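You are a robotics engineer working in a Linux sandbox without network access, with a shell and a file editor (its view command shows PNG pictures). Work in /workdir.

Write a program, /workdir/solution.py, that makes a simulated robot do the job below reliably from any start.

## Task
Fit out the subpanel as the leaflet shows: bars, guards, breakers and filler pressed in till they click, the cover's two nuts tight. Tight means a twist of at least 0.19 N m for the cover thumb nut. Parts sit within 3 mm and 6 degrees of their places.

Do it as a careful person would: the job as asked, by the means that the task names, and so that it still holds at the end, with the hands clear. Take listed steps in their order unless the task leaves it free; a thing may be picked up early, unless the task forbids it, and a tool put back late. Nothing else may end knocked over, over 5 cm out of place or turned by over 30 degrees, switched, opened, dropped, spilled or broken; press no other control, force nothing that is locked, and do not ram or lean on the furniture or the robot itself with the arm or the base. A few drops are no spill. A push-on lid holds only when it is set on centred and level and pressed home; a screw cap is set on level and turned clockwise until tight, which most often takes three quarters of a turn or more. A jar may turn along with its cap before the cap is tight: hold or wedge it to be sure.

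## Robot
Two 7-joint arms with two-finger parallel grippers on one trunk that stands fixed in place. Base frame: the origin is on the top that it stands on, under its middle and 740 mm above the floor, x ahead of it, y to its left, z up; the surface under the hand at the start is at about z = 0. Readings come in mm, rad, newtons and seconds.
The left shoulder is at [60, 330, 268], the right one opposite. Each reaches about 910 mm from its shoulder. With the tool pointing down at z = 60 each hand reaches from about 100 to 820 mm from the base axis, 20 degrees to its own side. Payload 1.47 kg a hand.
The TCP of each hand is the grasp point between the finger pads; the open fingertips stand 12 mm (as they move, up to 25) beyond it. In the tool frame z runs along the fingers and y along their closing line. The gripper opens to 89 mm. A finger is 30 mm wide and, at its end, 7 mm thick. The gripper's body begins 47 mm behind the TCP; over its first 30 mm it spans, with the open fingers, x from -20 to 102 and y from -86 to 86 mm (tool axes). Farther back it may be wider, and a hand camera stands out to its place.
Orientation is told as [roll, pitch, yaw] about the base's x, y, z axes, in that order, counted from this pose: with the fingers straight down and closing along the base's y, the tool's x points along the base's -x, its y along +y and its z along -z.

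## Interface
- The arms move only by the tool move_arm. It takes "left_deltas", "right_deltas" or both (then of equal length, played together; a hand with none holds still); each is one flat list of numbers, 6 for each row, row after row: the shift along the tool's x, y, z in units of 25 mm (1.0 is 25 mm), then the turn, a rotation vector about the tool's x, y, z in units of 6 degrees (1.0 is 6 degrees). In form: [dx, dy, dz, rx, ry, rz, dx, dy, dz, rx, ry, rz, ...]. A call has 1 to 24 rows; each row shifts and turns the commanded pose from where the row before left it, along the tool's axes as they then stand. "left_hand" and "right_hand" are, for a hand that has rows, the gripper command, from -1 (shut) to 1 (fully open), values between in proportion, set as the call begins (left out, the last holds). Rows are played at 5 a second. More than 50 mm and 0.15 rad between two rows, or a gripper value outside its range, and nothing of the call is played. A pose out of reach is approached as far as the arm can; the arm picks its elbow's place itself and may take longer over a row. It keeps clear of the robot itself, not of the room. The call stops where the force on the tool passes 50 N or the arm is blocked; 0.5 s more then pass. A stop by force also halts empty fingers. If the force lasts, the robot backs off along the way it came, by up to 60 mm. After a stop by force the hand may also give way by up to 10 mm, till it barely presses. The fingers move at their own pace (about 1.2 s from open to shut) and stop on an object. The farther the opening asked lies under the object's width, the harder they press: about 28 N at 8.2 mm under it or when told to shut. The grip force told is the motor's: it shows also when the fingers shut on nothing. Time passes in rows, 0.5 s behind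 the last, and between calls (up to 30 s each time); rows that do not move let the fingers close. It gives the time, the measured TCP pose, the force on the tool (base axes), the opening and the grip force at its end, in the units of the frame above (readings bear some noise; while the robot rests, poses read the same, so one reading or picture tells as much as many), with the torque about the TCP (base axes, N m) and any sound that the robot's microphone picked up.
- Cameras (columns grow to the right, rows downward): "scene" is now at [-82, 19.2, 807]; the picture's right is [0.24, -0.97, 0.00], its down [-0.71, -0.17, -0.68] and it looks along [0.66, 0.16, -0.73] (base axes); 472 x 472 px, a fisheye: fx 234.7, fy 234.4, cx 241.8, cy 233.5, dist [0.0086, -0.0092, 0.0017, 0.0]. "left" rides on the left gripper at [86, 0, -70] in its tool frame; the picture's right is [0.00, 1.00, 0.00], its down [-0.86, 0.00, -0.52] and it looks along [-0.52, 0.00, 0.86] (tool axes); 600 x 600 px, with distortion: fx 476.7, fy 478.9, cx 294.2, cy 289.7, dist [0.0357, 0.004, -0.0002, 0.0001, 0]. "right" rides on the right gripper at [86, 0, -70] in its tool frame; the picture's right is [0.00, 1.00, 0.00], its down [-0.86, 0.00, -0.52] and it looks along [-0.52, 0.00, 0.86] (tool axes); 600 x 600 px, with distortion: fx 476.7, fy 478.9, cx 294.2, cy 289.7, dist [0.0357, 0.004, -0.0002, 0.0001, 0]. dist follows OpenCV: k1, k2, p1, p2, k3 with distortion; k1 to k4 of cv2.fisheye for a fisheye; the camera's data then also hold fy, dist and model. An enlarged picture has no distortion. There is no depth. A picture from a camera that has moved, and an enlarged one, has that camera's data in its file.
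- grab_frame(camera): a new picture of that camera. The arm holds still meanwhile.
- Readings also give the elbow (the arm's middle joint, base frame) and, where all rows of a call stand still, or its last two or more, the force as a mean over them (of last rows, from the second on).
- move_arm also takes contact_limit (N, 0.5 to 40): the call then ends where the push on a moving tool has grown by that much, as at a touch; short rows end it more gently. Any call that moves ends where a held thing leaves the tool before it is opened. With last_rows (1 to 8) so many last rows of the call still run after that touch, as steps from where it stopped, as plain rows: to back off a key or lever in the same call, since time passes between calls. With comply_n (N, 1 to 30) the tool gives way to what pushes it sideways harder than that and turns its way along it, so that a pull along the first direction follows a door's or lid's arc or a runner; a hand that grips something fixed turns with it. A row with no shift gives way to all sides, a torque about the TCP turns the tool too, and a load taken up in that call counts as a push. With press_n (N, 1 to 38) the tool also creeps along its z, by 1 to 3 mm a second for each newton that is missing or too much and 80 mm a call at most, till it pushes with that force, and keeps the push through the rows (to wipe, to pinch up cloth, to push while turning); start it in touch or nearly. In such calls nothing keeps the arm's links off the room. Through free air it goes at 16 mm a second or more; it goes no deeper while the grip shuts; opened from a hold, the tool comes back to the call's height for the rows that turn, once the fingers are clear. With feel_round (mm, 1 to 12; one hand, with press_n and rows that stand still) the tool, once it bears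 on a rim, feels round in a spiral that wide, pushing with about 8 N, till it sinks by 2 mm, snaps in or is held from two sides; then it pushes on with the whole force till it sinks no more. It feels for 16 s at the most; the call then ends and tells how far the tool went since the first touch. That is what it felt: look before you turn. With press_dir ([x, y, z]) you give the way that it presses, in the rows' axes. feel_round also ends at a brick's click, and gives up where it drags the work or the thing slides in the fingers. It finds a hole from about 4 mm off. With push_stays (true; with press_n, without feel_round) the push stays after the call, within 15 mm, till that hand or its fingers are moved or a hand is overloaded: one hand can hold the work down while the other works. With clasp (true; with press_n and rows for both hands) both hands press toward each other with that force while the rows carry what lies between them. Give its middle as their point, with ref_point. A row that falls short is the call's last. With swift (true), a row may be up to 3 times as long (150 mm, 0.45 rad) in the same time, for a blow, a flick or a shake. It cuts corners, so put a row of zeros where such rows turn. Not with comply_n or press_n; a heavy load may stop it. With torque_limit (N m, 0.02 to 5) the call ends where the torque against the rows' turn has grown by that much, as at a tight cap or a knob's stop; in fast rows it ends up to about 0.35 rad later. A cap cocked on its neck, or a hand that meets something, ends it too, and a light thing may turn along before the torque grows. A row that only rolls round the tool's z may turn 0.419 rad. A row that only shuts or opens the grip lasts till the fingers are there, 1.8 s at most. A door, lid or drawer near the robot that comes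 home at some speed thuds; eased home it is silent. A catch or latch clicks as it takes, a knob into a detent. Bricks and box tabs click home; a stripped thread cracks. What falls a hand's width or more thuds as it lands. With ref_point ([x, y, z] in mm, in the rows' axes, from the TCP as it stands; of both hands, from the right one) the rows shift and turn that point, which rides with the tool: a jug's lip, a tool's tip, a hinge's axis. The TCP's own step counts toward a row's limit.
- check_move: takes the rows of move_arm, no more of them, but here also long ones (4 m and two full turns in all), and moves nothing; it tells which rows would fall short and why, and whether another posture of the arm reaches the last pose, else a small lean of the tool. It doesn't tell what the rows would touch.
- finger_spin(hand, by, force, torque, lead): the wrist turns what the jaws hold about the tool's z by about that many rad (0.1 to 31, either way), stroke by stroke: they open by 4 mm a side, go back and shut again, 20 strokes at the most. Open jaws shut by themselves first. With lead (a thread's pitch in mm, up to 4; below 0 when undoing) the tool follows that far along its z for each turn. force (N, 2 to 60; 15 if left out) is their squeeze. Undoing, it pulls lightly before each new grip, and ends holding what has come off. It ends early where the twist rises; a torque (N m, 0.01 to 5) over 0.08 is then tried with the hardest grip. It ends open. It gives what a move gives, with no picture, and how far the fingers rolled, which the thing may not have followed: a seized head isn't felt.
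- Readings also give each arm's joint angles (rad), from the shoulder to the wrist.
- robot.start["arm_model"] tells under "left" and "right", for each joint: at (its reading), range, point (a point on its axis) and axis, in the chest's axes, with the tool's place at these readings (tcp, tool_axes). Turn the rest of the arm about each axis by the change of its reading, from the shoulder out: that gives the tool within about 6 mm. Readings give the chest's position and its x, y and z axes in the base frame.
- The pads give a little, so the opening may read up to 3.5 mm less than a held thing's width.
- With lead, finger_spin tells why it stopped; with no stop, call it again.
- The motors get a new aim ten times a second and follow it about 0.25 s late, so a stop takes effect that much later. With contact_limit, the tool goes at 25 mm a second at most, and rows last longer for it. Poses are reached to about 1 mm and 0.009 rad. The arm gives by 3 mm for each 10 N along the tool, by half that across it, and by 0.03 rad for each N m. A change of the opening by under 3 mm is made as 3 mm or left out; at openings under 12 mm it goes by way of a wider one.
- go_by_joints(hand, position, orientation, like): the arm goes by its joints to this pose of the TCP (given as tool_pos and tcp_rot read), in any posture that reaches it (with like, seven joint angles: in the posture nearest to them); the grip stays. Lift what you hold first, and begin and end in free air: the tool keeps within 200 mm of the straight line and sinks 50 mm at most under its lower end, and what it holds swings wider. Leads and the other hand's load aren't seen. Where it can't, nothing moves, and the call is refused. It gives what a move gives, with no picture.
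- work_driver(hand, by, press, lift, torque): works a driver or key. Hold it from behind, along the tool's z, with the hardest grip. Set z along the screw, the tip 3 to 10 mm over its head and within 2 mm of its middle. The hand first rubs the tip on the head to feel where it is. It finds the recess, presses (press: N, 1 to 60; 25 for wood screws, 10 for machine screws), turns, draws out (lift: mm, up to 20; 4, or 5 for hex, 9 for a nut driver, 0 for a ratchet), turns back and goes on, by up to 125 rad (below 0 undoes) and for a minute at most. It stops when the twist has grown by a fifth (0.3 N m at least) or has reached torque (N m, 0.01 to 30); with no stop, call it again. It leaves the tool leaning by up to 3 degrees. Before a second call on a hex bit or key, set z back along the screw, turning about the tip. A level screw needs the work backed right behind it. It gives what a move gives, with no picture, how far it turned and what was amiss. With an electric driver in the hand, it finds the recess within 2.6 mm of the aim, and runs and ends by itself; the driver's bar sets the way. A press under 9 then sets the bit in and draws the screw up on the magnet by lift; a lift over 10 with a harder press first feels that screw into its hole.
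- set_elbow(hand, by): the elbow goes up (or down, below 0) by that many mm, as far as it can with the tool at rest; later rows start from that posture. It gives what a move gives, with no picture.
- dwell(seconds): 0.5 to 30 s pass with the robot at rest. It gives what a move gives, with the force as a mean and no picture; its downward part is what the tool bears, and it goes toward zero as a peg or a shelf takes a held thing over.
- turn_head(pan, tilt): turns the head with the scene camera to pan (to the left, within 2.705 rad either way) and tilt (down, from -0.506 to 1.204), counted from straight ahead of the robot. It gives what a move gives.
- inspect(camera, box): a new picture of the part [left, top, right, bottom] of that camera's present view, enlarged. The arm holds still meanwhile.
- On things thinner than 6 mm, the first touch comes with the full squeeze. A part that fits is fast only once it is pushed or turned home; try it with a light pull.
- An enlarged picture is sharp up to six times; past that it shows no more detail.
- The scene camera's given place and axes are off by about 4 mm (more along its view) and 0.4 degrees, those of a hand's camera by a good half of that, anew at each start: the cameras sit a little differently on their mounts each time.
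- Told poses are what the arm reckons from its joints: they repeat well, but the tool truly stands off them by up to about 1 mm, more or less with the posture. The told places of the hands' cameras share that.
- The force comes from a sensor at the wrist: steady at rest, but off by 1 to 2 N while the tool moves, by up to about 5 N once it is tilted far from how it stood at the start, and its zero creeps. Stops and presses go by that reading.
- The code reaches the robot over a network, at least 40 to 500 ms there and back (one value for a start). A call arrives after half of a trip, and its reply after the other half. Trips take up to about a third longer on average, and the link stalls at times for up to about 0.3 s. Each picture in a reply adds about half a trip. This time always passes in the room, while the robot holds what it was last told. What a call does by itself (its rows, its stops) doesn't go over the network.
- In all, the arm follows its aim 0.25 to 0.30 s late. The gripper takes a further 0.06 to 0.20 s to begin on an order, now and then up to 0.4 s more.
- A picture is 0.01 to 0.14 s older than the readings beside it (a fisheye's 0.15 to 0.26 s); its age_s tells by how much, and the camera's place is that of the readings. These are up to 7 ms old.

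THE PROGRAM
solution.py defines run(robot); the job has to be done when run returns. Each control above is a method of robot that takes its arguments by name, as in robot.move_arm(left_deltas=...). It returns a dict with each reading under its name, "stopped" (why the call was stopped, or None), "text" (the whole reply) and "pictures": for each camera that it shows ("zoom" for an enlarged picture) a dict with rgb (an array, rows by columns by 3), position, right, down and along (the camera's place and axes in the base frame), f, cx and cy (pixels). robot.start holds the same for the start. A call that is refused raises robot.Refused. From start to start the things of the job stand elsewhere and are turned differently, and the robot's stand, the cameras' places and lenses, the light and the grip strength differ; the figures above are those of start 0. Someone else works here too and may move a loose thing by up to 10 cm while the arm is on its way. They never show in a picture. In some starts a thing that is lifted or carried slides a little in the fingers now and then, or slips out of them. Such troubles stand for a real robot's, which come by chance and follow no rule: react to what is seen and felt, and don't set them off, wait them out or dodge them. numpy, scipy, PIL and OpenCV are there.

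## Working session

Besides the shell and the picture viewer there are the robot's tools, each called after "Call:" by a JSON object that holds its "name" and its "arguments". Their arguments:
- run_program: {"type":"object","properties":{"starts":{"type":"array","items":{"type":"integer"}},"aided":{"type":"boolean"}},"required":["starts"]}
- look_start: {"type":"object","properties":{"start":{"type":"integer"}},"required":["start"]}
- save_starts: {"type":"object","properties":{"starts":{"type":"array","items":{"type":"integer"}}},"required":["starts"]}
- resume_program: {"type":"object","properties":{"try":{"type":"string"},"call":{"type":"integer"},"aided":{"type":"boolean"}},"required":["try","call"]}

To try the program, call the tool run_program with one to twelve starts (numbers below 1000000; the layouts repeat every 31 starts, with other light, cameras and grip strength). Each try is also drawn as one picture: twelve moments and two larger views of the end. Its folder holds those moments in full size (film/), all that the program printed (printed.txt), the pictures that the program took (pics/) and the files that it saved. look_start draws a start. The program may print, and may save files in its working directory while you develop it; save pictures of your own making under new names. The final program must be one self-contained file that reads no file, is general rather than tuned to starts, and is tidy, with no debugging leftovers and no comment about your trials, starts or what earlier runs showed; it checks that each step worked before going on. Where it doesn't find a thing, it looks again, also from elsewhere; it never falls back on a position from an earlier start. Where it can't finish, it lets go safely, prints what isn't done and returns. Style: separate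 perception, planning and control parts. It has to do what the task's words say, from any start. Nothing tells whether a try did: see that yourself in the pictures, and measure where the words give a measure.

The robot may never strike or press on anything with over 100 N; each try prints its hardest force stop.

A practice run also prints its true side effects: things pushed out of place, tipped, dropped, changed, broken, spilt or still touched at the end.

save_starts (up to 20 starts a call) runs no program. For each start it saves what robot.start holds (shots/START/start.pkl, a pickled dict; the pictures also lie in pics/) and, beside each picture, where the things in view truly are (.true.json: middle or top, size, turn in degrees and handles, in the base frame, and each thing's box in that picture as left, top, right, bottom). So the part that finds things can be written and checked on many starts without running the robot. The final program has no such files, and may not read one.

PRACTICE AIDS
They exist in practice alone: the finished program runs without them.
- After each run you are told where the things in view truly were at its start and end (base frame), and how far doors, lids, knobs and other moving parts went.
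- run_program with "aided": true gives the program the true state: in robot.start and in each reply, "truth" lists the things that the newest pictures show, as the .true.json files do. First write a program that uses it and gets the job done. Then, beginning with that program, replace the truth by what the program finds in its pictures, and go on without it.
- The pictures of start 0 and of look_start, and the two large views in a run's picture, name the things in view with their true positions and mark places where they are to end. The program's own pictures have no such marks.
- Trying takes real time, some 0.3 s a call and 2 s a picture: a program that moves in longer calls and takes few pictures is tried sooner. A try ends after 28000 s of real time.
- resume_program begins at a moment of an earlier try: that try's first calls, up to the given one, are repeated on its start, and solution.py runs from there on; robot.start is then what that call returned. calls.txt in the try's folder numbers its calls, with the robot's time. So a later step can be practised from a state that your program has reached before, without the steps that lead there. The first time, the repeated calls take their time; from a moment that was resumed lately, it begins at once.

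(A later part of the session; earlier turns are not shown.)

Call:
{"name": "run_program", "arguments": {"starts": [108,109,110,111,112,113,118,94,97,102,103,114], "aided": false}}

```text
start 108: the program ran to its end; ended at 1512 s after 734 calls; force stops 0; side effects: none; picture: runs/042_start108/film.png
truly, at the start (base frame, mm): subpanel cover middle [286.0, 122.0, 11.0], turned 21.0 degrees; neutral bar middle [10.0, 507.0, 7.0], turned -142.0 degrees; ground bar middle [122.0, 444.0, 7.0], turned -27.0 degrees; lug guard middle [262.0, 708.0, 10.0], turned 84.0 degrees; lug guard middle [224.0, 816.0, 10.0], turned -131.0 degrees; main breaker middle [369.0, 694.0, 25.0], turned -106.0 degrees; blue-handled breaker middle [254.0, 607.0, 12.0], turned 120.0 degrees; red-handled breaker middle [491.0, 896.0, 12.0], turned 47.0 degrees; red-handled breaker middle [350.0, 842.0, 12.0], turned 5.0 degrees; blue-handled breaker middle [411.0, 543.0, 12.0], turned -179.0 degrees; ground fault breaker middle [2.0, 673.0, 12.0], turned -107.0 degrees; filler plate middle [90.0, 784.0, 9.0], turned 138.0 degrees; cover thumb nut middle [158.0, 702.0, 7.0], turned 9.0 degrees; cover thumb nut middle [327.0, 584.0, 7.0], turned -26.0 degrees; blue pex pipe middle [330.0, -110.0, 53.0], turned -90.0 degrees; red pex pipe middle [330.0, -160.0, 53.0], turned -90.0 degrees
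truly, at the end (base frame, mm): subpanel cover middle [280.0, 410.0, 77.0], turned -90.0 degrees; neutral bar middle [346.0, 470.0, 44.0], turned 90.0 degrees; ground bar middle [214.0, 375.0, 44.0], turned 90.0 degrees; lug guard middle [346.0, 380.0, 48.0], turned 0.0 degrees; lug guard middle [346.0, 335.0, 48.0], turned -90.0 degrees; main breaker middle [280.0, 486.0, 55.0], turned -90.0 degrees; blue-handled breaker middle [280.0, 448.0, 55.0], turned -90.0 degrees; red-handled breaker middle [280.0, 397.0, 55.0], turned -91.0 degrees; red-handled breaker middle [280.0, 423.0, 55.0], turned -90.0 degrees; blue-handled breaker middle [280.0, 372.0, 55.0], turned -90.0 degrees; ground fault breaker middle [280.0, 347.0, 55.0], turned -90.0 degrees; filler plate middle [281.0, 321.0, 75.0], turned 90.0 degrees; cover thumb nut middle [210.0, 526.0, 77.0], turned -99.0 degrees; cover thumb nut middle [336.0, 294.0, 77.0], turned -120.0 degrees
main breaker in bay 1: the part has moved
left 0 failed [] calls 734 clock 1512.2 real 5715

start 109: the program ran to its end; ended at 1839 s after 836 calls; force stops 0; side effects: none; picture: runs/042_start109/film.png
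truly, at the start (base frame, mm): subpanel cover middle [282.0, -274.0, 11.0], turned -165.0 degrees; neutral bar middle [310.0, 392.0, 7.0], turned 90.0 degrees; ground bar middle [147.0, 209.0, 7.0], turned 142.0 degrees; lug guard middle [136.0, 70.0, 10.0], turned 91.0 degrees; lug guard middle [521.0, 371.0, 10.0], turned 166.0 degrees; main breaker middle [398.0, 378.0, 25.0], turned 31.0 degrees; blue-handled breaker middle [438.0, 264.0, 12.0], turned 154.0 degrees; red-handled breaker middle [576.0, 493.0, 12.0], turned 75.0 degrees; red-handled breaker middle [292.0, 255.0, 12.0], turned 25.0 degrees; blue-handled breaker middle [367.0, 528.0, 12.0], turned 12.0 degrees; filler plate middle [267.0, 525.0, 9.0], turned -176.0 degrees; cover thumb nut middle [478.0, 150.0, 7.0], turned -173.0 degrees; cover thumb nut middle [365.0, 216.0, 7.0], turned -124.0 degrees; subpanel leaflet middle [618.0, 114.0, 133.0], turned -92.0 degrees
truly, at the end (base frame, mm): subpanel cover middle [330.0, 59.0, 77.0], turned -90.0 degrees; neutral bar middle [396.0, 120.0, 44.0], turned 90.0 degrees; lug guard middle [396.0, -15.0, 48.0], turned 90.0 degrees; main breaker middle [330.0, 136.0, 55.0], turned -90.0 degrees; blue-handled breaker middle [330.0, 98.0, 55.0], turned -90.0 degrees; red-handled breaker middle [330.0, 47.0, 55.0], turned -89.0 degrees; red-handled breaker middle [330.0, 73.0, 55.0], turned -90.0 degrees; blue-handled breaker middle [330.0, 22.0, 55.0], turned -90.0 degrees; ground fault breaker middle [330.0, -4.0, 55.0], turned -90.0 degrees; filler plate middle [330.0, -30.0, 75.0], turned 90.0 degrees; cover thumb nut middle [386.0, -56.0, 77.0], turned -33.0 degrees; cover thumb nut middle [260.0, 176.0, 77.0], turned 90.0 degrees; water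 manifold middle [277.0, -790.0, 42.0], turned -90.0 degrees
red breaker in bay 5: the part slipped out of the fingers
left 0 failed [] calls 836 clock 1838.7 real 6643

start 110: the program ran to its end; ended at 1613 s after 742 calls; force stops 0; side effects: none; picture: runs/042_start110/film.png
truly, at the start (base frame, mm): subpanel cover middle [311.0, -474.0, 11.0], turned -14.0 degrees; neutral bar middle [456.0, 164.0, 7.0], turned -107.0 degrees; ground bar middle [341.0, 202.0, 7.0], turned -168.0 degrees; lug guard middle [624.0, 197.0, 10.0], turned 5.0 degrees; lug guard middle [187.0, 221.0, 10.0], turned -113.0 degrees; main breaker middle [478.0, 42.0, 25.0], turned -168.0 degrees; blue-handled breaker middle [137.0, -110.0, 12.0], turned 143.0 degrees; red-handled breaker middle [248.0, 383.0, 12.0], turned 90.0 degrees; red-handled breaker middle [455.0, 346.0, 12.0], turned 84.0 degrees; blue-handled breaker middle [313.0, 98.0, 12.0], turned 80.0 degrees; ground fault breaker middle [49.0, 194.0, 12.0], turned -92.0 degrees; filler plate middle [213.0, 154.0, 9.0], turned -32.0 degrees; cover thumb nut middle [471.0, -245.0, 7.0], turned -154.0 degrees; blue pex pipe middle [380.0, -660.0, 53.0], turned -90.0 degrees; subpanel leaflet middle [634.0, -120.0, 133.0], turned -90.0 degrees; pipe stopper middle [320.0, -660.0, 26.0], turned -90.0 degrees
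truly, at the end (base frame, mm): subpanel cover middle [330.0, -139.0, 77.0], turned -90.0 degrees; neutral bar middle [396.0, -80.0, 44.0], turned -90.0 degrees; ground bar middle [264.0, -175.0, 44.0], turned -90.0 degrees; lug guard middle [396.0, -215.0, 48.0], turned 0.0 degrees; main breaker middle [330.0, -64.0, 55.0], turned -90.0 degrees; blue-handled breaker middle [330.0, -102.0, 55.0], turned -90.0 degrees; red-handled breaker middle [330.0, -153.0, 55.0], turned -90.0 degrees; red-handled breaker middle [330.0, -127.0, 55.0], turned -90.0 degrees; blue-handled breaker middle [330.0, -178.0, 55.0], turned -90.0 degrees; ground fault breaker middle [330.0, -203.0, 55.0], turned -90.0 degrees; filler plate middle [331.0, -228.0, 75.0], turned -90.0 degrees; cover thumb nut middle [386.0, -256.0, 77.0], turned -55.0 degrees; air fill valve middle [238.0, -750.0, 21.0], turned -90.0 degrees; valve dust cap middle [238.0, -680.0, 8.0], turned -90.0 degrees; pipe stopper middle [320.0, -760.0, 26.0], turned -90.0 degrees; water manifold middle [278.0, -990.0, 42.0], turned -90.0 degrees
left 0 failed [] calls 742 clock 1612.8 real 5613

start 111: the program ran to its end; ended at 1684 s after 744 calls; force stops 0; side effects: none; picture: runs/042_start111/film.png
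truly, at the start (base frame, mm): subpanel cover middle [298.0, -392.0, 11.0], turned -173.0 degrees; neutral bar middle [412.0, 183.0, 7.0], turned 120.0 degrees; ground bar middle [547.0, 245.0, 7.0], turned -135.0 degrees; lug guard middle [404.0, 304.0, 10.0], turned 24.0 degrees; lug guard middle [473.0, 69.0, 10.0], turned 66.0 degrees; main breaker middle [185.0, 268.0, 25.0], turned -164.0 degrees; blue-handled breaker middle [138.0, -30.0, 12.0], turned -41.0 degrees; red-handled breaker middle [299.0, 174.0, 12.0], turned -54.0 degrees; red-handled breaker middle [220.0, -12.0, 37.0], turned -179.0 degrees; blue-handled breaker middle [333.0, 401.0, 12.0], turned 128.0 degrees; ground fault breaker middle [471.0, -7.0, 12.0], turned 107.0 degrees; filler plate middle [218.0, 455.0, 9.0], turned 98.0 degrees; cover thumb nut middle [534.0, 338.0, 7.0], turned -72.0 degrees; subpanel leaflet middle [628.0, -25.0, 133.0], turned -89.0 degrees
truly, at the end (base frame, mm): subpanel cover middle [330.0, -40.0, 77.0], turned -90.0 degrees; neutral bar middle [396.0, 20.0, 44.0], turned 90.0 degrees; ground bar middle [264.0, -75.0, 44.0], turned -90.0 degrees; lug guard middle [396.0, -115.0, 48.0], turned 0.0 degrees; lug guard middle [396.0, -70.0, 48.0], turned 90.0 degrees; main breaker middle [330.0, 36.0, 55.0], turned -90.0 degrees; blue-handled breaker middle [330.0, -2.0, 55.0], turned -90.0 degrees; red-handled breaker middle [330.0, -53.0, 55.0], turned -90.0 degrees; red-handled breaker middle [330.0, -27.0, 55.0], turned -90.0 degrees; blue-handled breaker middle [330.0, -78.0, 55.0], turned -90.0 degrees; ground fault breaker middle [330.0, -104.0, 55.0], turned -90.0 degrees; filler plate middle [330.0, -129.0, 75.0], turned -90.0 degrees; cover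 thumb nut middle [386.0, -156.0, 77.0], turned -98.0 degrees; cover thumb nut middle [260.0, 76.0, 77.0], turned -175.0 degrees; water manifold middle [277.0, -890.0, 42.0], turned -90.0 degrees; air fill valve middle [238.0, -650.0, 21.0], turned -90.0 degrees
main breaker in bay 1: the part has moved
left 0 failed [] calls 744 clock 1683.7 real 6139

start 112: the program ran to its end; ended at 1760 s after 772 calls; force stops 0; side effects: none; picture: runs/042_start112/film.png
truly, at the start (base frame, mm): subpanel cover middle [294.0, -475.0, 11.0], turned 86.0 degrees; neutral bar middle [413.0, 351.0, 7.0], turned -163.0 degrees; ground bar middle [361.0, 69.0, 7.0], turned -85.0 degrees; lug guard middle [211.0, 299.0, 10.0], turned 33.0 degrees; main breaker middle [366.0, 257.0, 25.0], turned -35.0 degrees; blue-handled breaker middle [191.0, 99.0, 12.0], turned -157.0 degrees; red-handled breaker middle [435.0, 142.0, 12.0], turned 20.0 degrees; red-handled breaker middle [435.0, 38.0, 12.0], turned -102.0 degrees; blue-handled breaker middle [545.0, 173.0, 12.0], turned -163.0 degrees; ground fault breaker middle [121.0, 208.0, 12.0], turned -133.0 degrees; filler plate middle [278.0, 317.0, 9.0], turned -9.0 degrees; cover thumb nut middle [545.0, 282.0, 7.0], turned 64.0 degrees; subpanel leaflet middle [618.0, -96.0, 133.0], turned -89.0 degrees
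truly, at the end (base frame, mm): subpanel cover middle [331.0, -139.0, 77.0], turned -90.0 degrees; neutral bar middle [396.0, -80.0, 44.0], turned 90.0 degrees; ground bar middle [264.0, -175.0, 44.0], turned 90.0 degrees; main breaker middle [330.0, -64.0, 55.0], turned -90.0 degrees; blue-handled breaker middle [330.0, -102.0, 55.0], turned -90.0 degrees; red-handled breaker middle [330.0, -153.0, 55.0], turned -90.0 degrees; red-handled breaker middle [330.0, -127.0, 55.0], turned -90.0 degrees; blue-handled breaker middle [330.0, -178.0, 55.0], turned -90.0 degrees; ground fault breaker middle [330.0, -204.0, 55.0], turned -90.0 degrees; filler plate middle [331.0, -228.0, 75.0], turned -90.0 degrees; cover thumb nut middle [386.0, -256.0, 77.0], turned 148.0 degrees; cover thumb nut middle [260.0, -24.0, 77.0], turned -71.0 degrees; air fill valve middle [238.0, -750.0, 21.0], turned -90.0 degrees; valve dust cap middle [238.0, -680.0, 8.0], turned -90.0 degrees; pipe stopper middle [320.0, -760.0, 26.0], turned -90.0 degrees; water manifold middle [277.0, -990.0, 42.0], turned -90.0 degrees
left guard: the part has moved
left 0 failed [] calls 772 clock 1760.0 real 6088

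start 113: the program ran to its end; ended at 49 s after 20 calls; force stops 0; side effects: none; picture: runs/042_start113/film.png
truly, at the start (base frame, mm): subpanel cover middle [322.0, -62.0, 11.0], turned -28.0 degrees; neutral bar middle [338.0, 540.0, 7.0], turned -65.0 degrees; ground bar middle [188.0, 336.0, 7.0], turned 91.0 degrees; lug guard middle [401.0, 557.0, 10.0], turned -112.0 degrees; main breaker middle [474.0, 484.0, 25.0], turned -59.0 degrees; blue-handled breaker middle [316.0, 751.0, 12.0], turned 49.0 degrees; red-handled breaker middle [217.0, 481.0, 12.0], turned -60.0 degrees; red-handled breaker middle [343.0, 448.0, 37.0], turned -76.0 degrees; blue-handled breaker middle [29.0, 656.0, 12.0], turned 37.0 degrees; ground fault breaker middle [415.0, 752.0, 12.0], turned -128.0 degrees; filler plate middle [515.0, 624.0, 9.0], turned 81.0 degrees; cover thumb nut middle [224.0, 578.0, 7.0], turned -110.0 degrees; cover thumb nut middle [469.0, 279.0, 7.0], turned -143.0 degrees; subpanel leaflet middle [634.0, 280.0, 133.0], turned -90.0 degrees; blue pex pipe middle [380.0, -260.0, 53.0], turned -90.0 degrees
truly, at the end (base frame, mm): subpanel cover middle [322.0, -62.0, 11.0], turned -28.0 degrees; neutral bar middle [338.0, 540.0, 7.0], turned -65.0 degrees; ground bar middle [188.0, 336.0, 7.0], turned 91.0 degrees; lug guard middle [401.0, 557.0, 10.0], turned -112.0 degrees; main breaker middle [474.0, 484.0, 25.0], turned -59.0 degrees; blue-handled breaker middle [316.0, 751.0, 12.0], turned 49.0 degrees; red-handled breaker middle [217.0, 481.0, 12.0], turned -60.0 degrees; red-handled breaker middle [343.0, 448.0, 37.0], turned -76.0 degrees; blue-handled breaker middle [29.0, 656.0, 12.0], turned 37.0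 degrees; ground fault breaker middle [415.0, 752.0, 12.0], turned -128.0 degrees; filler plate middle [515.0, 624.0, 9.0], turned 81.0 degrees; cover thumb nut middle [224.0, 578.0, 7.0], turned -110.0 degrees
Stopped: the subpanel isn't in sight
Not done: ground bar
Not done: neutral bar
Not done: left guard
Not done: right guard
Not done: main breaker in bay 1
Not done: blue breaker in bay 3
Not done: blue breaker in bay 6
Not done: red breaker in bay 4
Not done: red breaker in bay 5
Not done: ground fault breaker in bay 7
Not done: cover
Not done: far nut
Not done: near nut
Not done: filler
left 14 failed None calls 20 clock 49.1 real 183

start 118: the program ran to its end; ended at 1768 s after 797 calls; force stops 0; side effects: none; picture: runs/042_start118/film.png
truly, at the start (base frame, mm): subpanel cover middle [244.0, 54.0, 11.0], turned 170.0 degrees; neutral bar middle [303.0, 619.0, 7.0], turned 91.0 degrees; ground bar middle [599.0, 750.0, 7.0], turned 57.0 degrees; lug guard middle [524.0, 642.0, 10.0], turned -44.0 degrees; lug guard middle [415.0, 736.0, 10.0], turned 178.0 degrees; main breaker middle [469.0, 541.0, 25.0], turned -172.0 degrees; blue-handled breaker middle [51.0, 644.0, 12.0], turned -12.0 degrees; red-handled breaker middle [324.0, 780.0, 12.0], turned 49.0 degrees; red-handled breaker middle [467.0, 309.0, 12.0], turned -159.0 degrees; blue-handled breaker middle [226.0, 622.0, 12.0], turned 55.0 degrees; ground fault breaker middle [384.0, 653.0, 12.0], turned 68.0 degrees; filler plate middle [150.0, 824.0, 9.0], turned 112.0 degrees; cover thumb nut middle [168.0, 473.0, 7.0], turned -145.0 degrees; cover thumb nut middle [201.0, 521.0, 7.0], turned -129.0 degrees; blue pex pipe middle [380.0, -160.0, 53.0],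 turned -90.0 degrees; pipe stopper middle [320.0, -160.0, 26.0], turned -90.0 degrees
truly, at the end (base frame, mm): subpanel cover middle [331.0, 361.0, 77.0], turned -90.0 degrees; neutral bar middle [396.0, 420.0, 44.0], turned -90.0 degrees; ground bar middle [264.0, 325.0, 44.0], turned 90.0 degrees; lug guard middle [396.0, 330.0, 48.0], turned 180.0 degrees; lug guard middle [396.0, 285.0, 48.0], turned 91.0 degrees; main breaker middle [330.0, 436.0, 55.0], turned -90.0 degrees; blue-handled breaker middle [330.0, 322.0, 55.0], turned -90.0 degrees; red-handled breaker middle [330.0, 347.0, 55.0], turned -89.0 degrees; red-handled breaker middle [330.0, 373.0, 55.0], turned -90.0 degrees; blue-handled breaker middle [330.0, 398.0, 55.0], turned -90.0 degrees; ground fault breaker middle [330.0, 296.0, 55.0], turned -90.0 degrees; filler plate middle [331.0, 272.0, 75.0], turned 90.0 degrees; cover thumb nut middle [386.0, 244.0, 77.0], turned 108.0 degrees; cover thumb nut middle [260.0, 476.0, 77.0], turned 120.0 degrees
left 0 failed [] calls 797 clock 1767.5 real 6471

start 94: the program ran to its end; ended at 1579 s after 721 calls; force stops 0; side effects: none; picture: runs/042_start94/film.png
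truly, at the start (base frame, mm): subpanel cover middle [265.0, 33.0, 11.0], turned 22.0 degrees; neutral bar middle [158.0, 791.0, 7.0], turned 147.0 degrees; ground bar middle [40.0, 609.0, 7.0], turned -124.0 degrees; lug guard middle [466.0, 642.0, 10.0], turned -134.0 degrees; lug guard middle [433.0, 546.0, 10.0], turned -27.0 degrees; main breaker middle [462.0, 376.0, 25.0], turned 172.0 degrees; blue-handled breaker middle [512.0, 749.0, 12.0], turned 13.0 degrees; red-handled breaker middle [373.0, 742.0, 12.0], turned -64.0 degrees; red-handled breaker middle [416.0, 858.0, 12.0], turned 61.0 degrees; blue-handled breaker middle [271.0, 758.0, 12.0], turned 97.0 degrees; ground fault breaker middle [360.0, 523.0, 37.0], turned 67.0 degrees; cover thumb nut middle [335.0, 616.0, 7.0], turned 174.0 degrees; blue pex pipe middle [380.0, -160.0, 53.0], turned -90.0 degrees; pipe stopper middle [320.0, -160.0, 26.0], turned -90.0 degrees; red pex pipe middle [380.0, -210.0, 53.0], turned -90.0 degrees; pipe stopper middle [320.0, -210.0, 26.0], turned -90.0 degrees
truly, at the end (base frame, mm): subpanel cover middle [330.0, 360.0, 77.0], turned -90.0 degrees; neutral bar middle [396.0, 420.0, 44.0], turned -90.0 degrees; ground bar middle [264.0, 325.0, 44.0], turned 90.0 degrees; lug guard middle [396.0, 285.0, 48.0], turned 180.0 degrees; lug guard middle [396.0, 330.0, 48.0], turned -90.0 degrees; main breaker middle [330.0, 436.0, 55.0], turned -90.0 degrees; blue-handled breaker middle [330.0, 322.0, 55.0], turned -90.0 degrees; red-handled breaker middle [330.0, 373.0, 55.0], turned -90.0 degrees; red-handled breaker middle [330.0, 347.0, 55.0], turned -90.0 degrees; blue-handled breaker middle [330.0, 398.0, 55.0], turned -90.0 degrees; ground fault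 breaker middle [330.0, 296.0, 55.0], turned -90.0 degrees; filler plate middle [330.0, 271.0, 75.0], turned -90.0 degrees; cover thumb nut middle [260.0, 476.0, 77.0], turned 75.0 degrees; cover thumb nut middle [386.0, 244.0, 77.0], turned 116.0 degrees
far nut: the robot refused a move: it found no way there; nothing moved
filler: the fingers didn't shut on the part
left 0 failed [] calls 721 clock 1579.2 real 5625

start 97: the program ran to its end; ended at 1427 s after 650 calls; force stops 0; side effects: none; picture: runs/042_start97/film.png
truly, at the start (base frame, mm): subpanel cover middle [281.0, 89.0, 11.0], turned 79.0 degrees; neutral bar middle [46.0, 450.0, 7.0], turned 62.0 degrees; ground bar middle [248.0, 604.0, 7.0], turned 0.0 degrees; lug guard middle [451.0, 507.0, 10.0], turned 112.0 degrees; lug guard middle [168.0, 551.0, 10.0], turned 154.0 degrees; main breaker middle [378.0, 652.0, 25.0], turned -156.0 degrees; blue-handled breaker middle [192.0, 849.0, 12.0], turned 19.0 degrees; red-handled breaker middle [294.0, 803.0, 37.0], turned 150.0 degrees; red-handled breaker middle [36.0, 684.0, 12.0], turned -126.0 degrees; blue-handled breaker middle [520.0, 715.0, 12.0], turned 157.0 degrees; ground fault breaker middle [400.0, 843.0, 12.0], turned -45.0 degrees; filler plate middle [421.0, 745.0, 9.0], turned -120.0 degrees; cover thumb nut middle [20.0, 812.0, 7.0], turned -103.0 degrees; cover thumb nut middle [317.0, 720.0, 7.0], turned 90.0 degrees; blue pex pipe middle [330.0, -110.0, 53.0], turned -90.0 degrees; red pex pipe middle [330.0, -160.0, 53.0], turned -90.0 degrees
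truly, at the end (base frame, mm): subpanel cover middle [281.0, 410.0, 77.0], turned -90.0 degrees; neutral bar middle [346.0, 470.0, 44.0], turned 90.0 degrees; ground bar middle [214.0, 375.0, 44.0], turned -90.0 degrees; lug guard middle [346.0, 335.0, 48.0], turned -180.0 degrees; lug guard middle [346.0, 380.0, 48.0], turned -180.0 degrees; main breaker middle [280.0, 486.0, 55.0], turned -90.0 degrees; blue-handled breaker middle [280.0, 372.0, 55.0], turned -90.0 degrees; red-handled breaker middle [280.0, 423.0, 55.0], turned -90.0 degrees; red-handled breaker middle [280.0, 397.0, 55.0], turned -90.0 degrees; blue-handled breaker middle [280.0, 448.0, 55.0], turned -90.0 degrees; ground fault breaker middle [280.0, 347.0, 55.0], turned -90.0 degrees; filler plate middle [281.0, 321.0, 75.0], turned -90.0 degrees; cover thumb nut middle [210.0, 526.0, 77.0], turned 155.0 degrees; cover thumb nut middle [336.0, 294.0, 77.0], turned -11.0 degrees
left 0 failed [] calls 650 clock 1426.6 real 5297

start 102: the program ran to its end; ended at 1851 s after 864 calls; force stops 0; side effects: none; picture: runs/042_start102/film.png
truly, at the start (base frame, mm): subpanel cover middle [220.0, 88.0, 11.0], turned 162.0 degrees; neutral bar middle [293.0, 671.0, 7.0], turned -87.0 degrees; ground bar middle [486.0, 366.0, 7.0], turned 173.0 degrees; lug guard middle [424.0, 706.0, 10.0], turned 74.0 degrees; lug guard middle [198.0, 684.0, 10.0], turned -169.0 degrees; main breaker middle [494.0, 639.0, 25.0], turned 114.0 degrees; blue-handled breaker middle [265.0, 556.0, 12.0], turned -82.0 degrees; red-handled breaker middle [395.0, 785.0, 12.0], turned -155.0 degrees; red-handled breaker middle [440.0, 534.0, 12.0], turned 158.0 degrees; blue-handled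 breaker middle [152.0, 818.0, 12.0], turned -18.0 degrees; ground fault breaker middle [573.0, 746.0, 12.0], turned 92.0 degrees; filler plate middle [124.0, 552.0, 9.0], turned 171.0 degrees; cover thumb nut middle [40.0, 511.0, 7.0], turned 140.0 degrees; blue pex pipe middle [380.0, -160.0, 53.0], turned -90.0 degrees; pipe stopper middle [320.0, -160.0, 26.0], turned -90.0 degrees; red pex pipe middle [380.0, -210.0, 53.0], turned -90.0 degrees
truly, at the end (base frame, mm): subpanel cover middle [331.0, 360.0, 77.0], turned -90.0 degrees; neutral bar middle [396.0, 420.0, 44.0], turned 90.0 degrees; lug guard middle [396.0, 285.0, 48.0], turned 0.0 degrees; lug guard middle [396.0, 330.0, 48.0], turned 90.0 degrees; main breaker middle [330.0, 436.0, 55.0], turned -90.0 degrees; blue-handled breaker middle [330.0, 398.0, 55.0], turned -90.0 degrees; red-handled breaker middle [330.0, 347.0, 55.0], turned -89.0 degrees; red-handled breaker middle [330.0, 373.0, 55.0], turned -90.0 degrees; blue-handled breaker middle [330.0, 322.0, 55.0], turned -90.0 degrees; ground fault breaker middle [330.0, 296.0, 55.0], turned -90.0 degrees; filler plate middle [331.0, 271.0, 75.0], turned -90.0 degrees; cover thumb nut middle [386.0, 244.0, 77.0], turned 36.0 degrees
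blue breaker in bay 6: the part slipped out of the fingers
red breaker in bay 4: the part slipped out of the fingers
far nut: the robot refused a move: it found no way there; nothing moved
near nut: the robot refused a move: it found no way there; nothing moved
near nut: there is no way to take the part
left 0 failed [] calls 864 clock 1850.7 real 6580

start 103: the program ran to its end; ended at 1824 s after 749 calls; force stops 0; side effects: none; picture: runs/042_start103/film.png
truly, at the start (base frame, mm): subpanel cover middle [461.0, 6.0, 11.0], turned -7.0 degrees; neutral bar middle [130.0, 599.0, 7.0], turned -55.0 degrees; ground bar middle [164.0, 345.0, 7.0], turned 12.0 degrees; lug guard middle [407.0, 547.0, 10.0], turned 163.0 degrees; lug guard middle [510.0, 847.0, 10.0], turned 30.0 degrees; main breaker middle [461.0, 626.0, 25.0], turned 39.0 degrees; blue-handled breaker middle [343.0, 742.0, 12.0], turned 116.0 degrees; red-handled breaker middle [450.0, 737.0, 12.0], turned -87.0 degrees; red-handled breaker middle [96.0, 483.0, 12.0], turned -33.0 degrees; blue-handled breaker middle [427.0, 840.0, 12.0], turned -160.0 degrees; ground fault breaker middle [501.0, 453.0, 12.0], turned 25.0 degrees; filler plate middle [336.0, 608.0, 9.0], turned -170.0 degrees; cover thumb nut middle [279.0, 535.0, 7.0], turned -42.0 degrees; cover thumb nut middle [321.0, 870.0, 7.0], turned 119.0 degrees; blue pex pipe middle [380.0, -160.0, 53.0], turned -90.0 degrees; red pex pipe middle [380.0, -210.0, 53.0], turned -90.0 degrees
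truly, at the end (base frame, mm): subpanel cover middle [331.0, 359.0, 77.0], turned -90.0 degrees; neutral bar middle [396.0, 420.0, 44.0], turned 90.0 degrees; lug guard middle [396.0, 330.0, 48.0], turned 90.0 degrees; lug guard middle [396.0, 285.0, 48.0], turned 0.0 degrees; main breaker middle [330.0, 436.0, 55.0], turned -90.0 degrees; blue-handled breaker middle [330.0, 398.0, 55.0], turned -90.0 degrees; red-handled breaker middle [330.0, 347.0, 55.0], turned -90.0 degrees; red-handled breaker middle [330.0, 373.0, 55.0], turned -90.0 degrees; blue-handled breaker middle [330.0, 322.0, 55.0], turned -90.0 degrees; ground fault breaker middle [330.0, 296.0, 55.0], turned -90.0 degrees; filler plate middle [331.0, 270.0, 75.0], turned 90.0 degrees; cover thumb nut middle [386.0, 244.0, 77.0], turned -152.0 degrees; cover thumb nut middle [260.0, 476.0, 77.0], turned 17.0 degrees
ground bar: the part has moved
blue breaker in bay 3: the part has moved
left 0 failed [] calls 749 clock 1824.2 real 6481

start 114: the program ran to its end; ended at 1746 s after 861 calls; force stops 0; side effects: none; picture: runs/042_start114/film.png
truly, at the start (base frame, mm): subpanel cover middle [277.0, -417.0, 11.0], turned -168.0 degrees; neutral bar middle [278.0, 188.0, 7.0], turned 59.0 degrees; ground bar middle [481.0, -14.0, 7.0], turned 61.0 degrees; lug guard middle [389.0, 193.0, 10.0], turned -3.0 degrees; lug guard middle [445.0, 194.0, 10.0], turned -108.0 degrees; main breaker middle [413.0, 317.0, 25.0], turned -77.0 degrees; blue-handled breaker middle [301.0, 315.0, 12.0], turned -98.0 degrees; red-handled breaker middle [646.0, 256.0, 12.0], turned -94.0 degrees; red-handled breaker middle [464.0, -149.0, 12.0], turned -117.0 degrees; blue-handled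 breaker middle [171.0, 175.0, 12.0], turned 40.0 degrees; ground fault breaker middle [388.0, 85.0, 12.0], turned -71.0 degrees; filler plate middle [607.0, 158.0, 9.0], turned -138.0 degrees; subpanel leaflet middle [634.0, -120.0, 133.0], turned -90.0 degrees
truly, at the end (base frame, mm): subpanel cover middle [331.0, -139.0, 77.0], turned -90.0 degrees; ground bar middle [264.0, -175.0, 44.0], turned 90.0 degrees; lug guard middle [396.0, -170.0, 48.0], turned 0.0 degrees; lug guard middle [396.0, -215.0, 48.0], turned 180.0 degrees; main breaker middle [330.0, -64.0, 55.0], turned -90.0 degrees; blue-handled breaker middle [330.0, -178.0, 55.0], turned -90.0 degrees; red-handled breaker middle [330.0, -153.0, 55.0], turned -90.0 degrees; red-handled breaker middle [330.0, -127.0, 55.0], turned -90.0 degrees; blue-handled breaker middle [330.0, -102.0, 55.0], turned -90.0 degrees; ground fault breaker middle [330.0, -204.0, 55.0], turned -90.0 degrees; filler plate middle [330.0, -228.0, 75.0], turned -90.0 degrees; cover thumb nut middle [386.0, -256.0, 77.0], turned 10.0 degrees; air fill valve middle [238.0, -750.0, 21.0], turned -90.0 degrees; valve dust cap middle [238.0, -680.0, 8.0], turned -90.0 degrees; pipe stopper middle [320.0, -760.0, 26.0], turned -90.0 degrees; water manifold middle [277.0, -990.0, 42.0], turned -90.0 degrees
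right guard: the part doesn't go home
far nut: the robot refused a move: it found no way there; nothing moved
left 0 failed [] calls 861 clock 1745.6 real 6150
```

```bash
cd /workdir; cat runs/042_start113/log.txt | cut -c1-220; ls runs/042_start113 runs/042_start113/pics; cat src/h_scout.py
```

```text
[19 39s 158] PRINT Stopped: the subpanel isn't in sight
[20 49s 183] PRINT Not done: ground bar
[20 49s 183] PRINT Not done: neutral bar
[20 49s 183] PRINT Not done: left guard
[20 49s 183] PRINT Not done: right guard
[20 49s 183] PRINT Not done: main breaker in bay 1
[20 49s 183] PRINT Not done: blue breaker in bay 3
[20 49s 183] PRINT Not done: blue breaker in bay 6
[20 49s 183] PRINT Not done: red breaker in bay 4
[20 49s 183] PRINT Not done: red breaker in bay 5
[20 49s 183] PRINT Not done: ground fault breaker in bay 7
[20 49s 183] PRINT Not done: cover
[20 49s 183] PRINT Not done: far nut
[20 49s 183] PRINT Not done: near nut
[20 49s 183] PRINT Not done: filler
[20 49s 183] END {'move_arm': (2, 5.7), 'go_by_joints': (11, 11.4), 'inspect': (7, 3.1)} cpu 16 rss 283
runs/042_start113:
E.npy
calls.txt
film
film.png
log.txt
pics
printed.txt
solution.py

runs/042_start113/pics:
000_left.json
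000_left.png
000_right.json
000_right.png
000_scene.json
000_scene.png
006_zoom.json
006_zoom.png
009_zoom.json
009_zoom.png
014_zoom.json
014_zoom.png
017_zoom.json
017_zoom.png
019_zoom.json
019_zoom.png
022_zoom.json
022_zoom.png
024_zoom.json
024_zoom.png

# =============================================================================
# Looking: where to point the cameras, and when
# =============================================================================


@functools.cache
def finger_shape(width):
    return Shape(fingers(width) + hand(width)[:2], piece=100.0)


class Lost(Setback):
    """A part is found nowhere."""


class Scout:
    def __init__(self, body):
        self.body, self.planner, self.world = body, body.planner, body.planner.world

    def view(self, arm, *box):
        """A picture, with all that is known to hide things in it."""
        view, load = arm.picture(*box), self.body.load
        view.blockers = [(finger_shape(round(arm.width)), view.tool)] + [(t.kind.shape, t.pose) for t in self.world.things if not t.loose]
        if load:
            view.blockers.append((load.kind.shape, view.tool @ load.pose))
        return view

    def closer(self, arm, view, point, reach=80.0):
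        """An enlarged picture of what lies within reach of a point."""
        half = np.clip(reach * view.f / apply(inverse(view.pose), point)[2], 50, 295)
        middle = np.clip(view.project(point), half + 2, 598 - half)
        return self.view(arm, (*(middle - half), *(middle + half)))

    def aim(self, point, distance, sides, choose=lambda tools: tools, **options):
        """Points a hand's camera at a spot, and gives that arm."""
        for side in sides:
            for tool in choose(self.planner.viewpoints(side, point, distance, self.body.arms[side].joints, **options))[:3]:
                try:
                    arm = self.body.use(side)
                    self.body.travel(arm, tool, WIDEST)
                    if arm.aim[2, 3] > tool[2, 3] + 1:
                        arm.line(tool)
                    return arm
                except Setback:
                    continue
        raise Setback("no camera gets a view of the place")

    def sweep(self):
        """Finders for pictures from high over the whole table."""
        finders = []
        for side, headings in (("right", (35, -10)), ("left", (-75, -25, 25, 65, 105))):
            arm = self.body.use(side)
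            for angle in np.multiply(headings, DEG):
                tool = hanging((0, 0, 0), angle, 0.5434)
                eye = apply(flat(*self.planner.arms[side].base, angle), (400, 0, 540))
                try:
                    self.body.travel(arm, pose(eye - (tool @ CAMERA)[:3, 3]) @ tool)
                    finders.append(self.world.read(self.view(arm)))
                except Setback:
                    continue
        return finders

    def survey(self):
        """Finds the box, the leaflet and the cover, and notes where else something stands."""
        for arm in self.body.arms.values():
            with contextlib.suppress(Setback):
                arm.rise(max(0, 420 - arm.aim[2, 3]))
        world, finders = self.world, self.sweep()
        world.box = world.find_large(BOX, finders)
        if not world.box:
            raise Setback("the subpanel isn't in sight")
        leaflet = world.find_large(LEAFLET, finders, world.box.pose @ shift(y=300))
        for reach in (25, 5) if leaflet else ():  # in one picture alone, its print passes for its edge
            leaflet.pose = fit_on_table([finder.view for finder in finders], LEAFLET, leaflet.pose, reach)[0]
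        world.find_large(COVER, finders)
        for finder in finders:
            world.update(finder)

    def around(self, point, distance, tilts, side):
        """Pictures of a place from as many different sides as there are tilts."""
        views = []

        def most_different(tools):
            return sorted(tools, key=lambda tool: -min((norm(rotvec(inverse(view.tool) @ tool)) for view in views), default=0))
        for tilt in tilts:
            with contextlib.suppress(Setback):
                views.append(self.view(self.aim(point, distance, [side], most_different, tilts=(tilt,))))
        if len(views) < 2:
            raise Setback("the place can't be seen from enough sides")
        return views

    def calibrate(self, side):
        """Measures how a hand's camera sits on its mount, by the box as seen from several sides."""
        arm, world = self.body.arms[side], self.world
        if arm.calibrated or side not in self.planner.handy_sides():
            return
        views = self.around(apply(world.box.pose, (0, 0, 30)), 340, (0.0, 0.5, 0.2, 0.55), side)
        change, mount, match = calibrate(views, [world.box] + world.fitted)
        if match.support < 0.2:
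            raise Setback("the box doesn't look as expected")
        if not any(other.calibrated for other in self.body.arms.values()):
            world.box.pose = change @ world.box.pose
        arm.mount, arm.calibrated = mount, True

    def sides_for(self, point, distance):
        """The arms whose cameras can look at a point; the first is made ready for it."""
        sides = [side for side in self.planner.nearest_sides(point) if self.planner.viewpoints(side, point, distance, np.zeros(7))]
        if not sides:
            raise Setback("no camera gets a view of the place")
        self.calibrate(sides[0])
        return sides

    def look(self, point, distance=330.0, doubted=()):
        """Brings what is known round a spot up to date, finding the doubted things anew; gives the arm and its picture."""
        arm = self.aim(point, distance, self.sides_for(point, distance))
        view = self.view(arm)
        self.world.things[:] = [thing for thing in self.world.things if thing not in doubted]
        self.world.update(self.world.read(view), functools.partial(self.closer, arm, view))
        return arm, view

    def explore(self, enough):
        """Looks where parts may lie, till enough() is true."""
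        visited = []
        while not enough() and len(visited) < 16:
            spot = self.world.unexplored(visited)
            if spot is None:
                break
            visited.append(spot)
            try:
                self.look(spot, 380)
            except Setback:
                continue
        return enough()

    def rummage(self, kind, point, reach=140, doubted=None):
        """Looks from all sides for a part that may lie in any pose near a point; it may be one whose pose is doubted."""
        things, point, distance = self.world.things, np.append(point[:2], 35), 440 if kind is COVER else 300
        with contextlib.suppress(Setback):
            views = self.around(point, distance, (0.0, 0.5, 0.45, 0.55, 0.4), self.sides_for(point, distance)[0])
            others = [thing for thing in things if thing is not doubted]
            merit, T = Rummage(views, self.world.mats, others, kind, point, reach).best([doubted.pose] if doubted else [])
            if merit > 0.65 and doubted:
                doubted.pose = T
            elif merit > 0.65:
                things.append(Thing(kind, T))

    def search(self, kind, count=1, spot=None):
        """Looks till so many such parts are known: by the spot where one went, on the mat, in the box, then everywhere."""
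        world, box, seen = self.world, self.world.box.middle, self.world.clear.copy()

        def enough():
            return len(world.of_kind(kind)) >= count

        def comb_mat():
            yield self.explore(enough)
            for puzzle in world.puzzles_near(box if spot is None else spot)[:3]:
                yield self.rummage(kind, puzzle, 60)

        def efforts():
            yield
            if spot is not None:
                if norm((spot - box)[:2]) < 200:
                    yield self.rummage(kind, box + 0.4 * (spot - box))
                world.forget(spot, 280)
            yield from comb_mat()
            for thing in [world.box] + (world.of_kind(COVER) if kind is not COVER else []):
                yield self.rummage(kind, thing.middle)
            world.forget(box, math.inf)
            for finder in self.sweep():
                world.update(finder)
            yield from comb_mat()
        found = any(enough() for _ in efforts())
        world.clear |= seen & ~world.strange
        if not found:
            raise Lost(f"a {kind.name} isn't in sight")

    def review(self, point):
        """A new look round a spot where something went amiss, and a close one at each part there."""
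        world, point = self.world, np.append(point[:2], 10)
        world.things[:] = [thing for thing in world.things if not thing.loose or thing.on_mat or norm((thing.middle - point)[:2]) > 150]
        covers = [thing for thing in world.of_kind(COVER) if norm(thing.middle - point) < 120]
        world.forget(point, 140)
        arm, view = self.look(point, 480 if covers else 330, covers)
        for thing in [t for t in world.things if t.loose and t.kind in PARTS and norm(t.middle - point) < 70 and t.on_mat]:
            kind = thing.kind
            finder = world.enlarged(self.closer(arm, view, thing.middle, kind.radius + 20), thing)
            found = finder.identify(finder.view.project(thing.middle), PARTS, [(kind, kind.rest_of(thing.pose))])
            merit, seen = finder.rate(kind, thing.pose)
            if found and found[0] > merit + 0.02:
                merit, seen = found
            thing.kind, thing.pose = seen.kind, seen.pose
            if merit < 0.1:
                world.things.remove(thing)

    def confirm(self, arm, thing):
        """From just over a thing: its pose as this arm sees it, or None if it lies so differently that a new plan is due."""
        kind, view = thing.kind, self.view(arm)
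        if view.blocked(apply(thing.pose, kind.shape.middle)).mean() > 0.75:
            return thing.pose
        merit, seen = fit_lying(view, kind, thing.pose, 6)
        for reach, alias, margin in [(20, None, 0.05)] + [(3, alias, 0.015 + 0.04 * thing.revisions) for alias in kind.aliases] if thing.on_mat else ():
            other = fit_lying(view, kind, thing.pose if alias is None else seen @ alias, reach)
            if other[0] > merit + margin:
                merit, seen = other
        if merit < max(0.2, (0.42 if thing.on_mat else 0.3) - 0.07 * thing.troubles):
            raise Setback("the part has moved", thing.middle)
        moved, thing.pose = kind.gap(seen, thing.pose), raised(seen, thing.middle[2] - apply(seen, kind.middle)[2])
        if thing.on_mat:
            thing.kind = Finder(view, self.world.mats[arm.side]).best_sort(kind, seen, 6)
        if moved < 12 and thing.kind is kind:
            return seen
        thing.revisions += 1
        return None

    def off_seat(self, arm, kind, seat):
        """How far a thing that was let go stands off its seat."""
        spread = (0.4, 0.4, 3, 0.003, 0.003, 1e-4) if kind is NUT else (2, 2, 3, 3 / kind.radius, 3 / kind.radius, 2 / kind.radius)
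        change, match = fit_near([self.view(arm)], [Thing(kind, seat)], apply(seat, kind.middle), spread, 8)
        return kind.gap(change @ seat, seat) if match.support > 0.3 else math.inf
```

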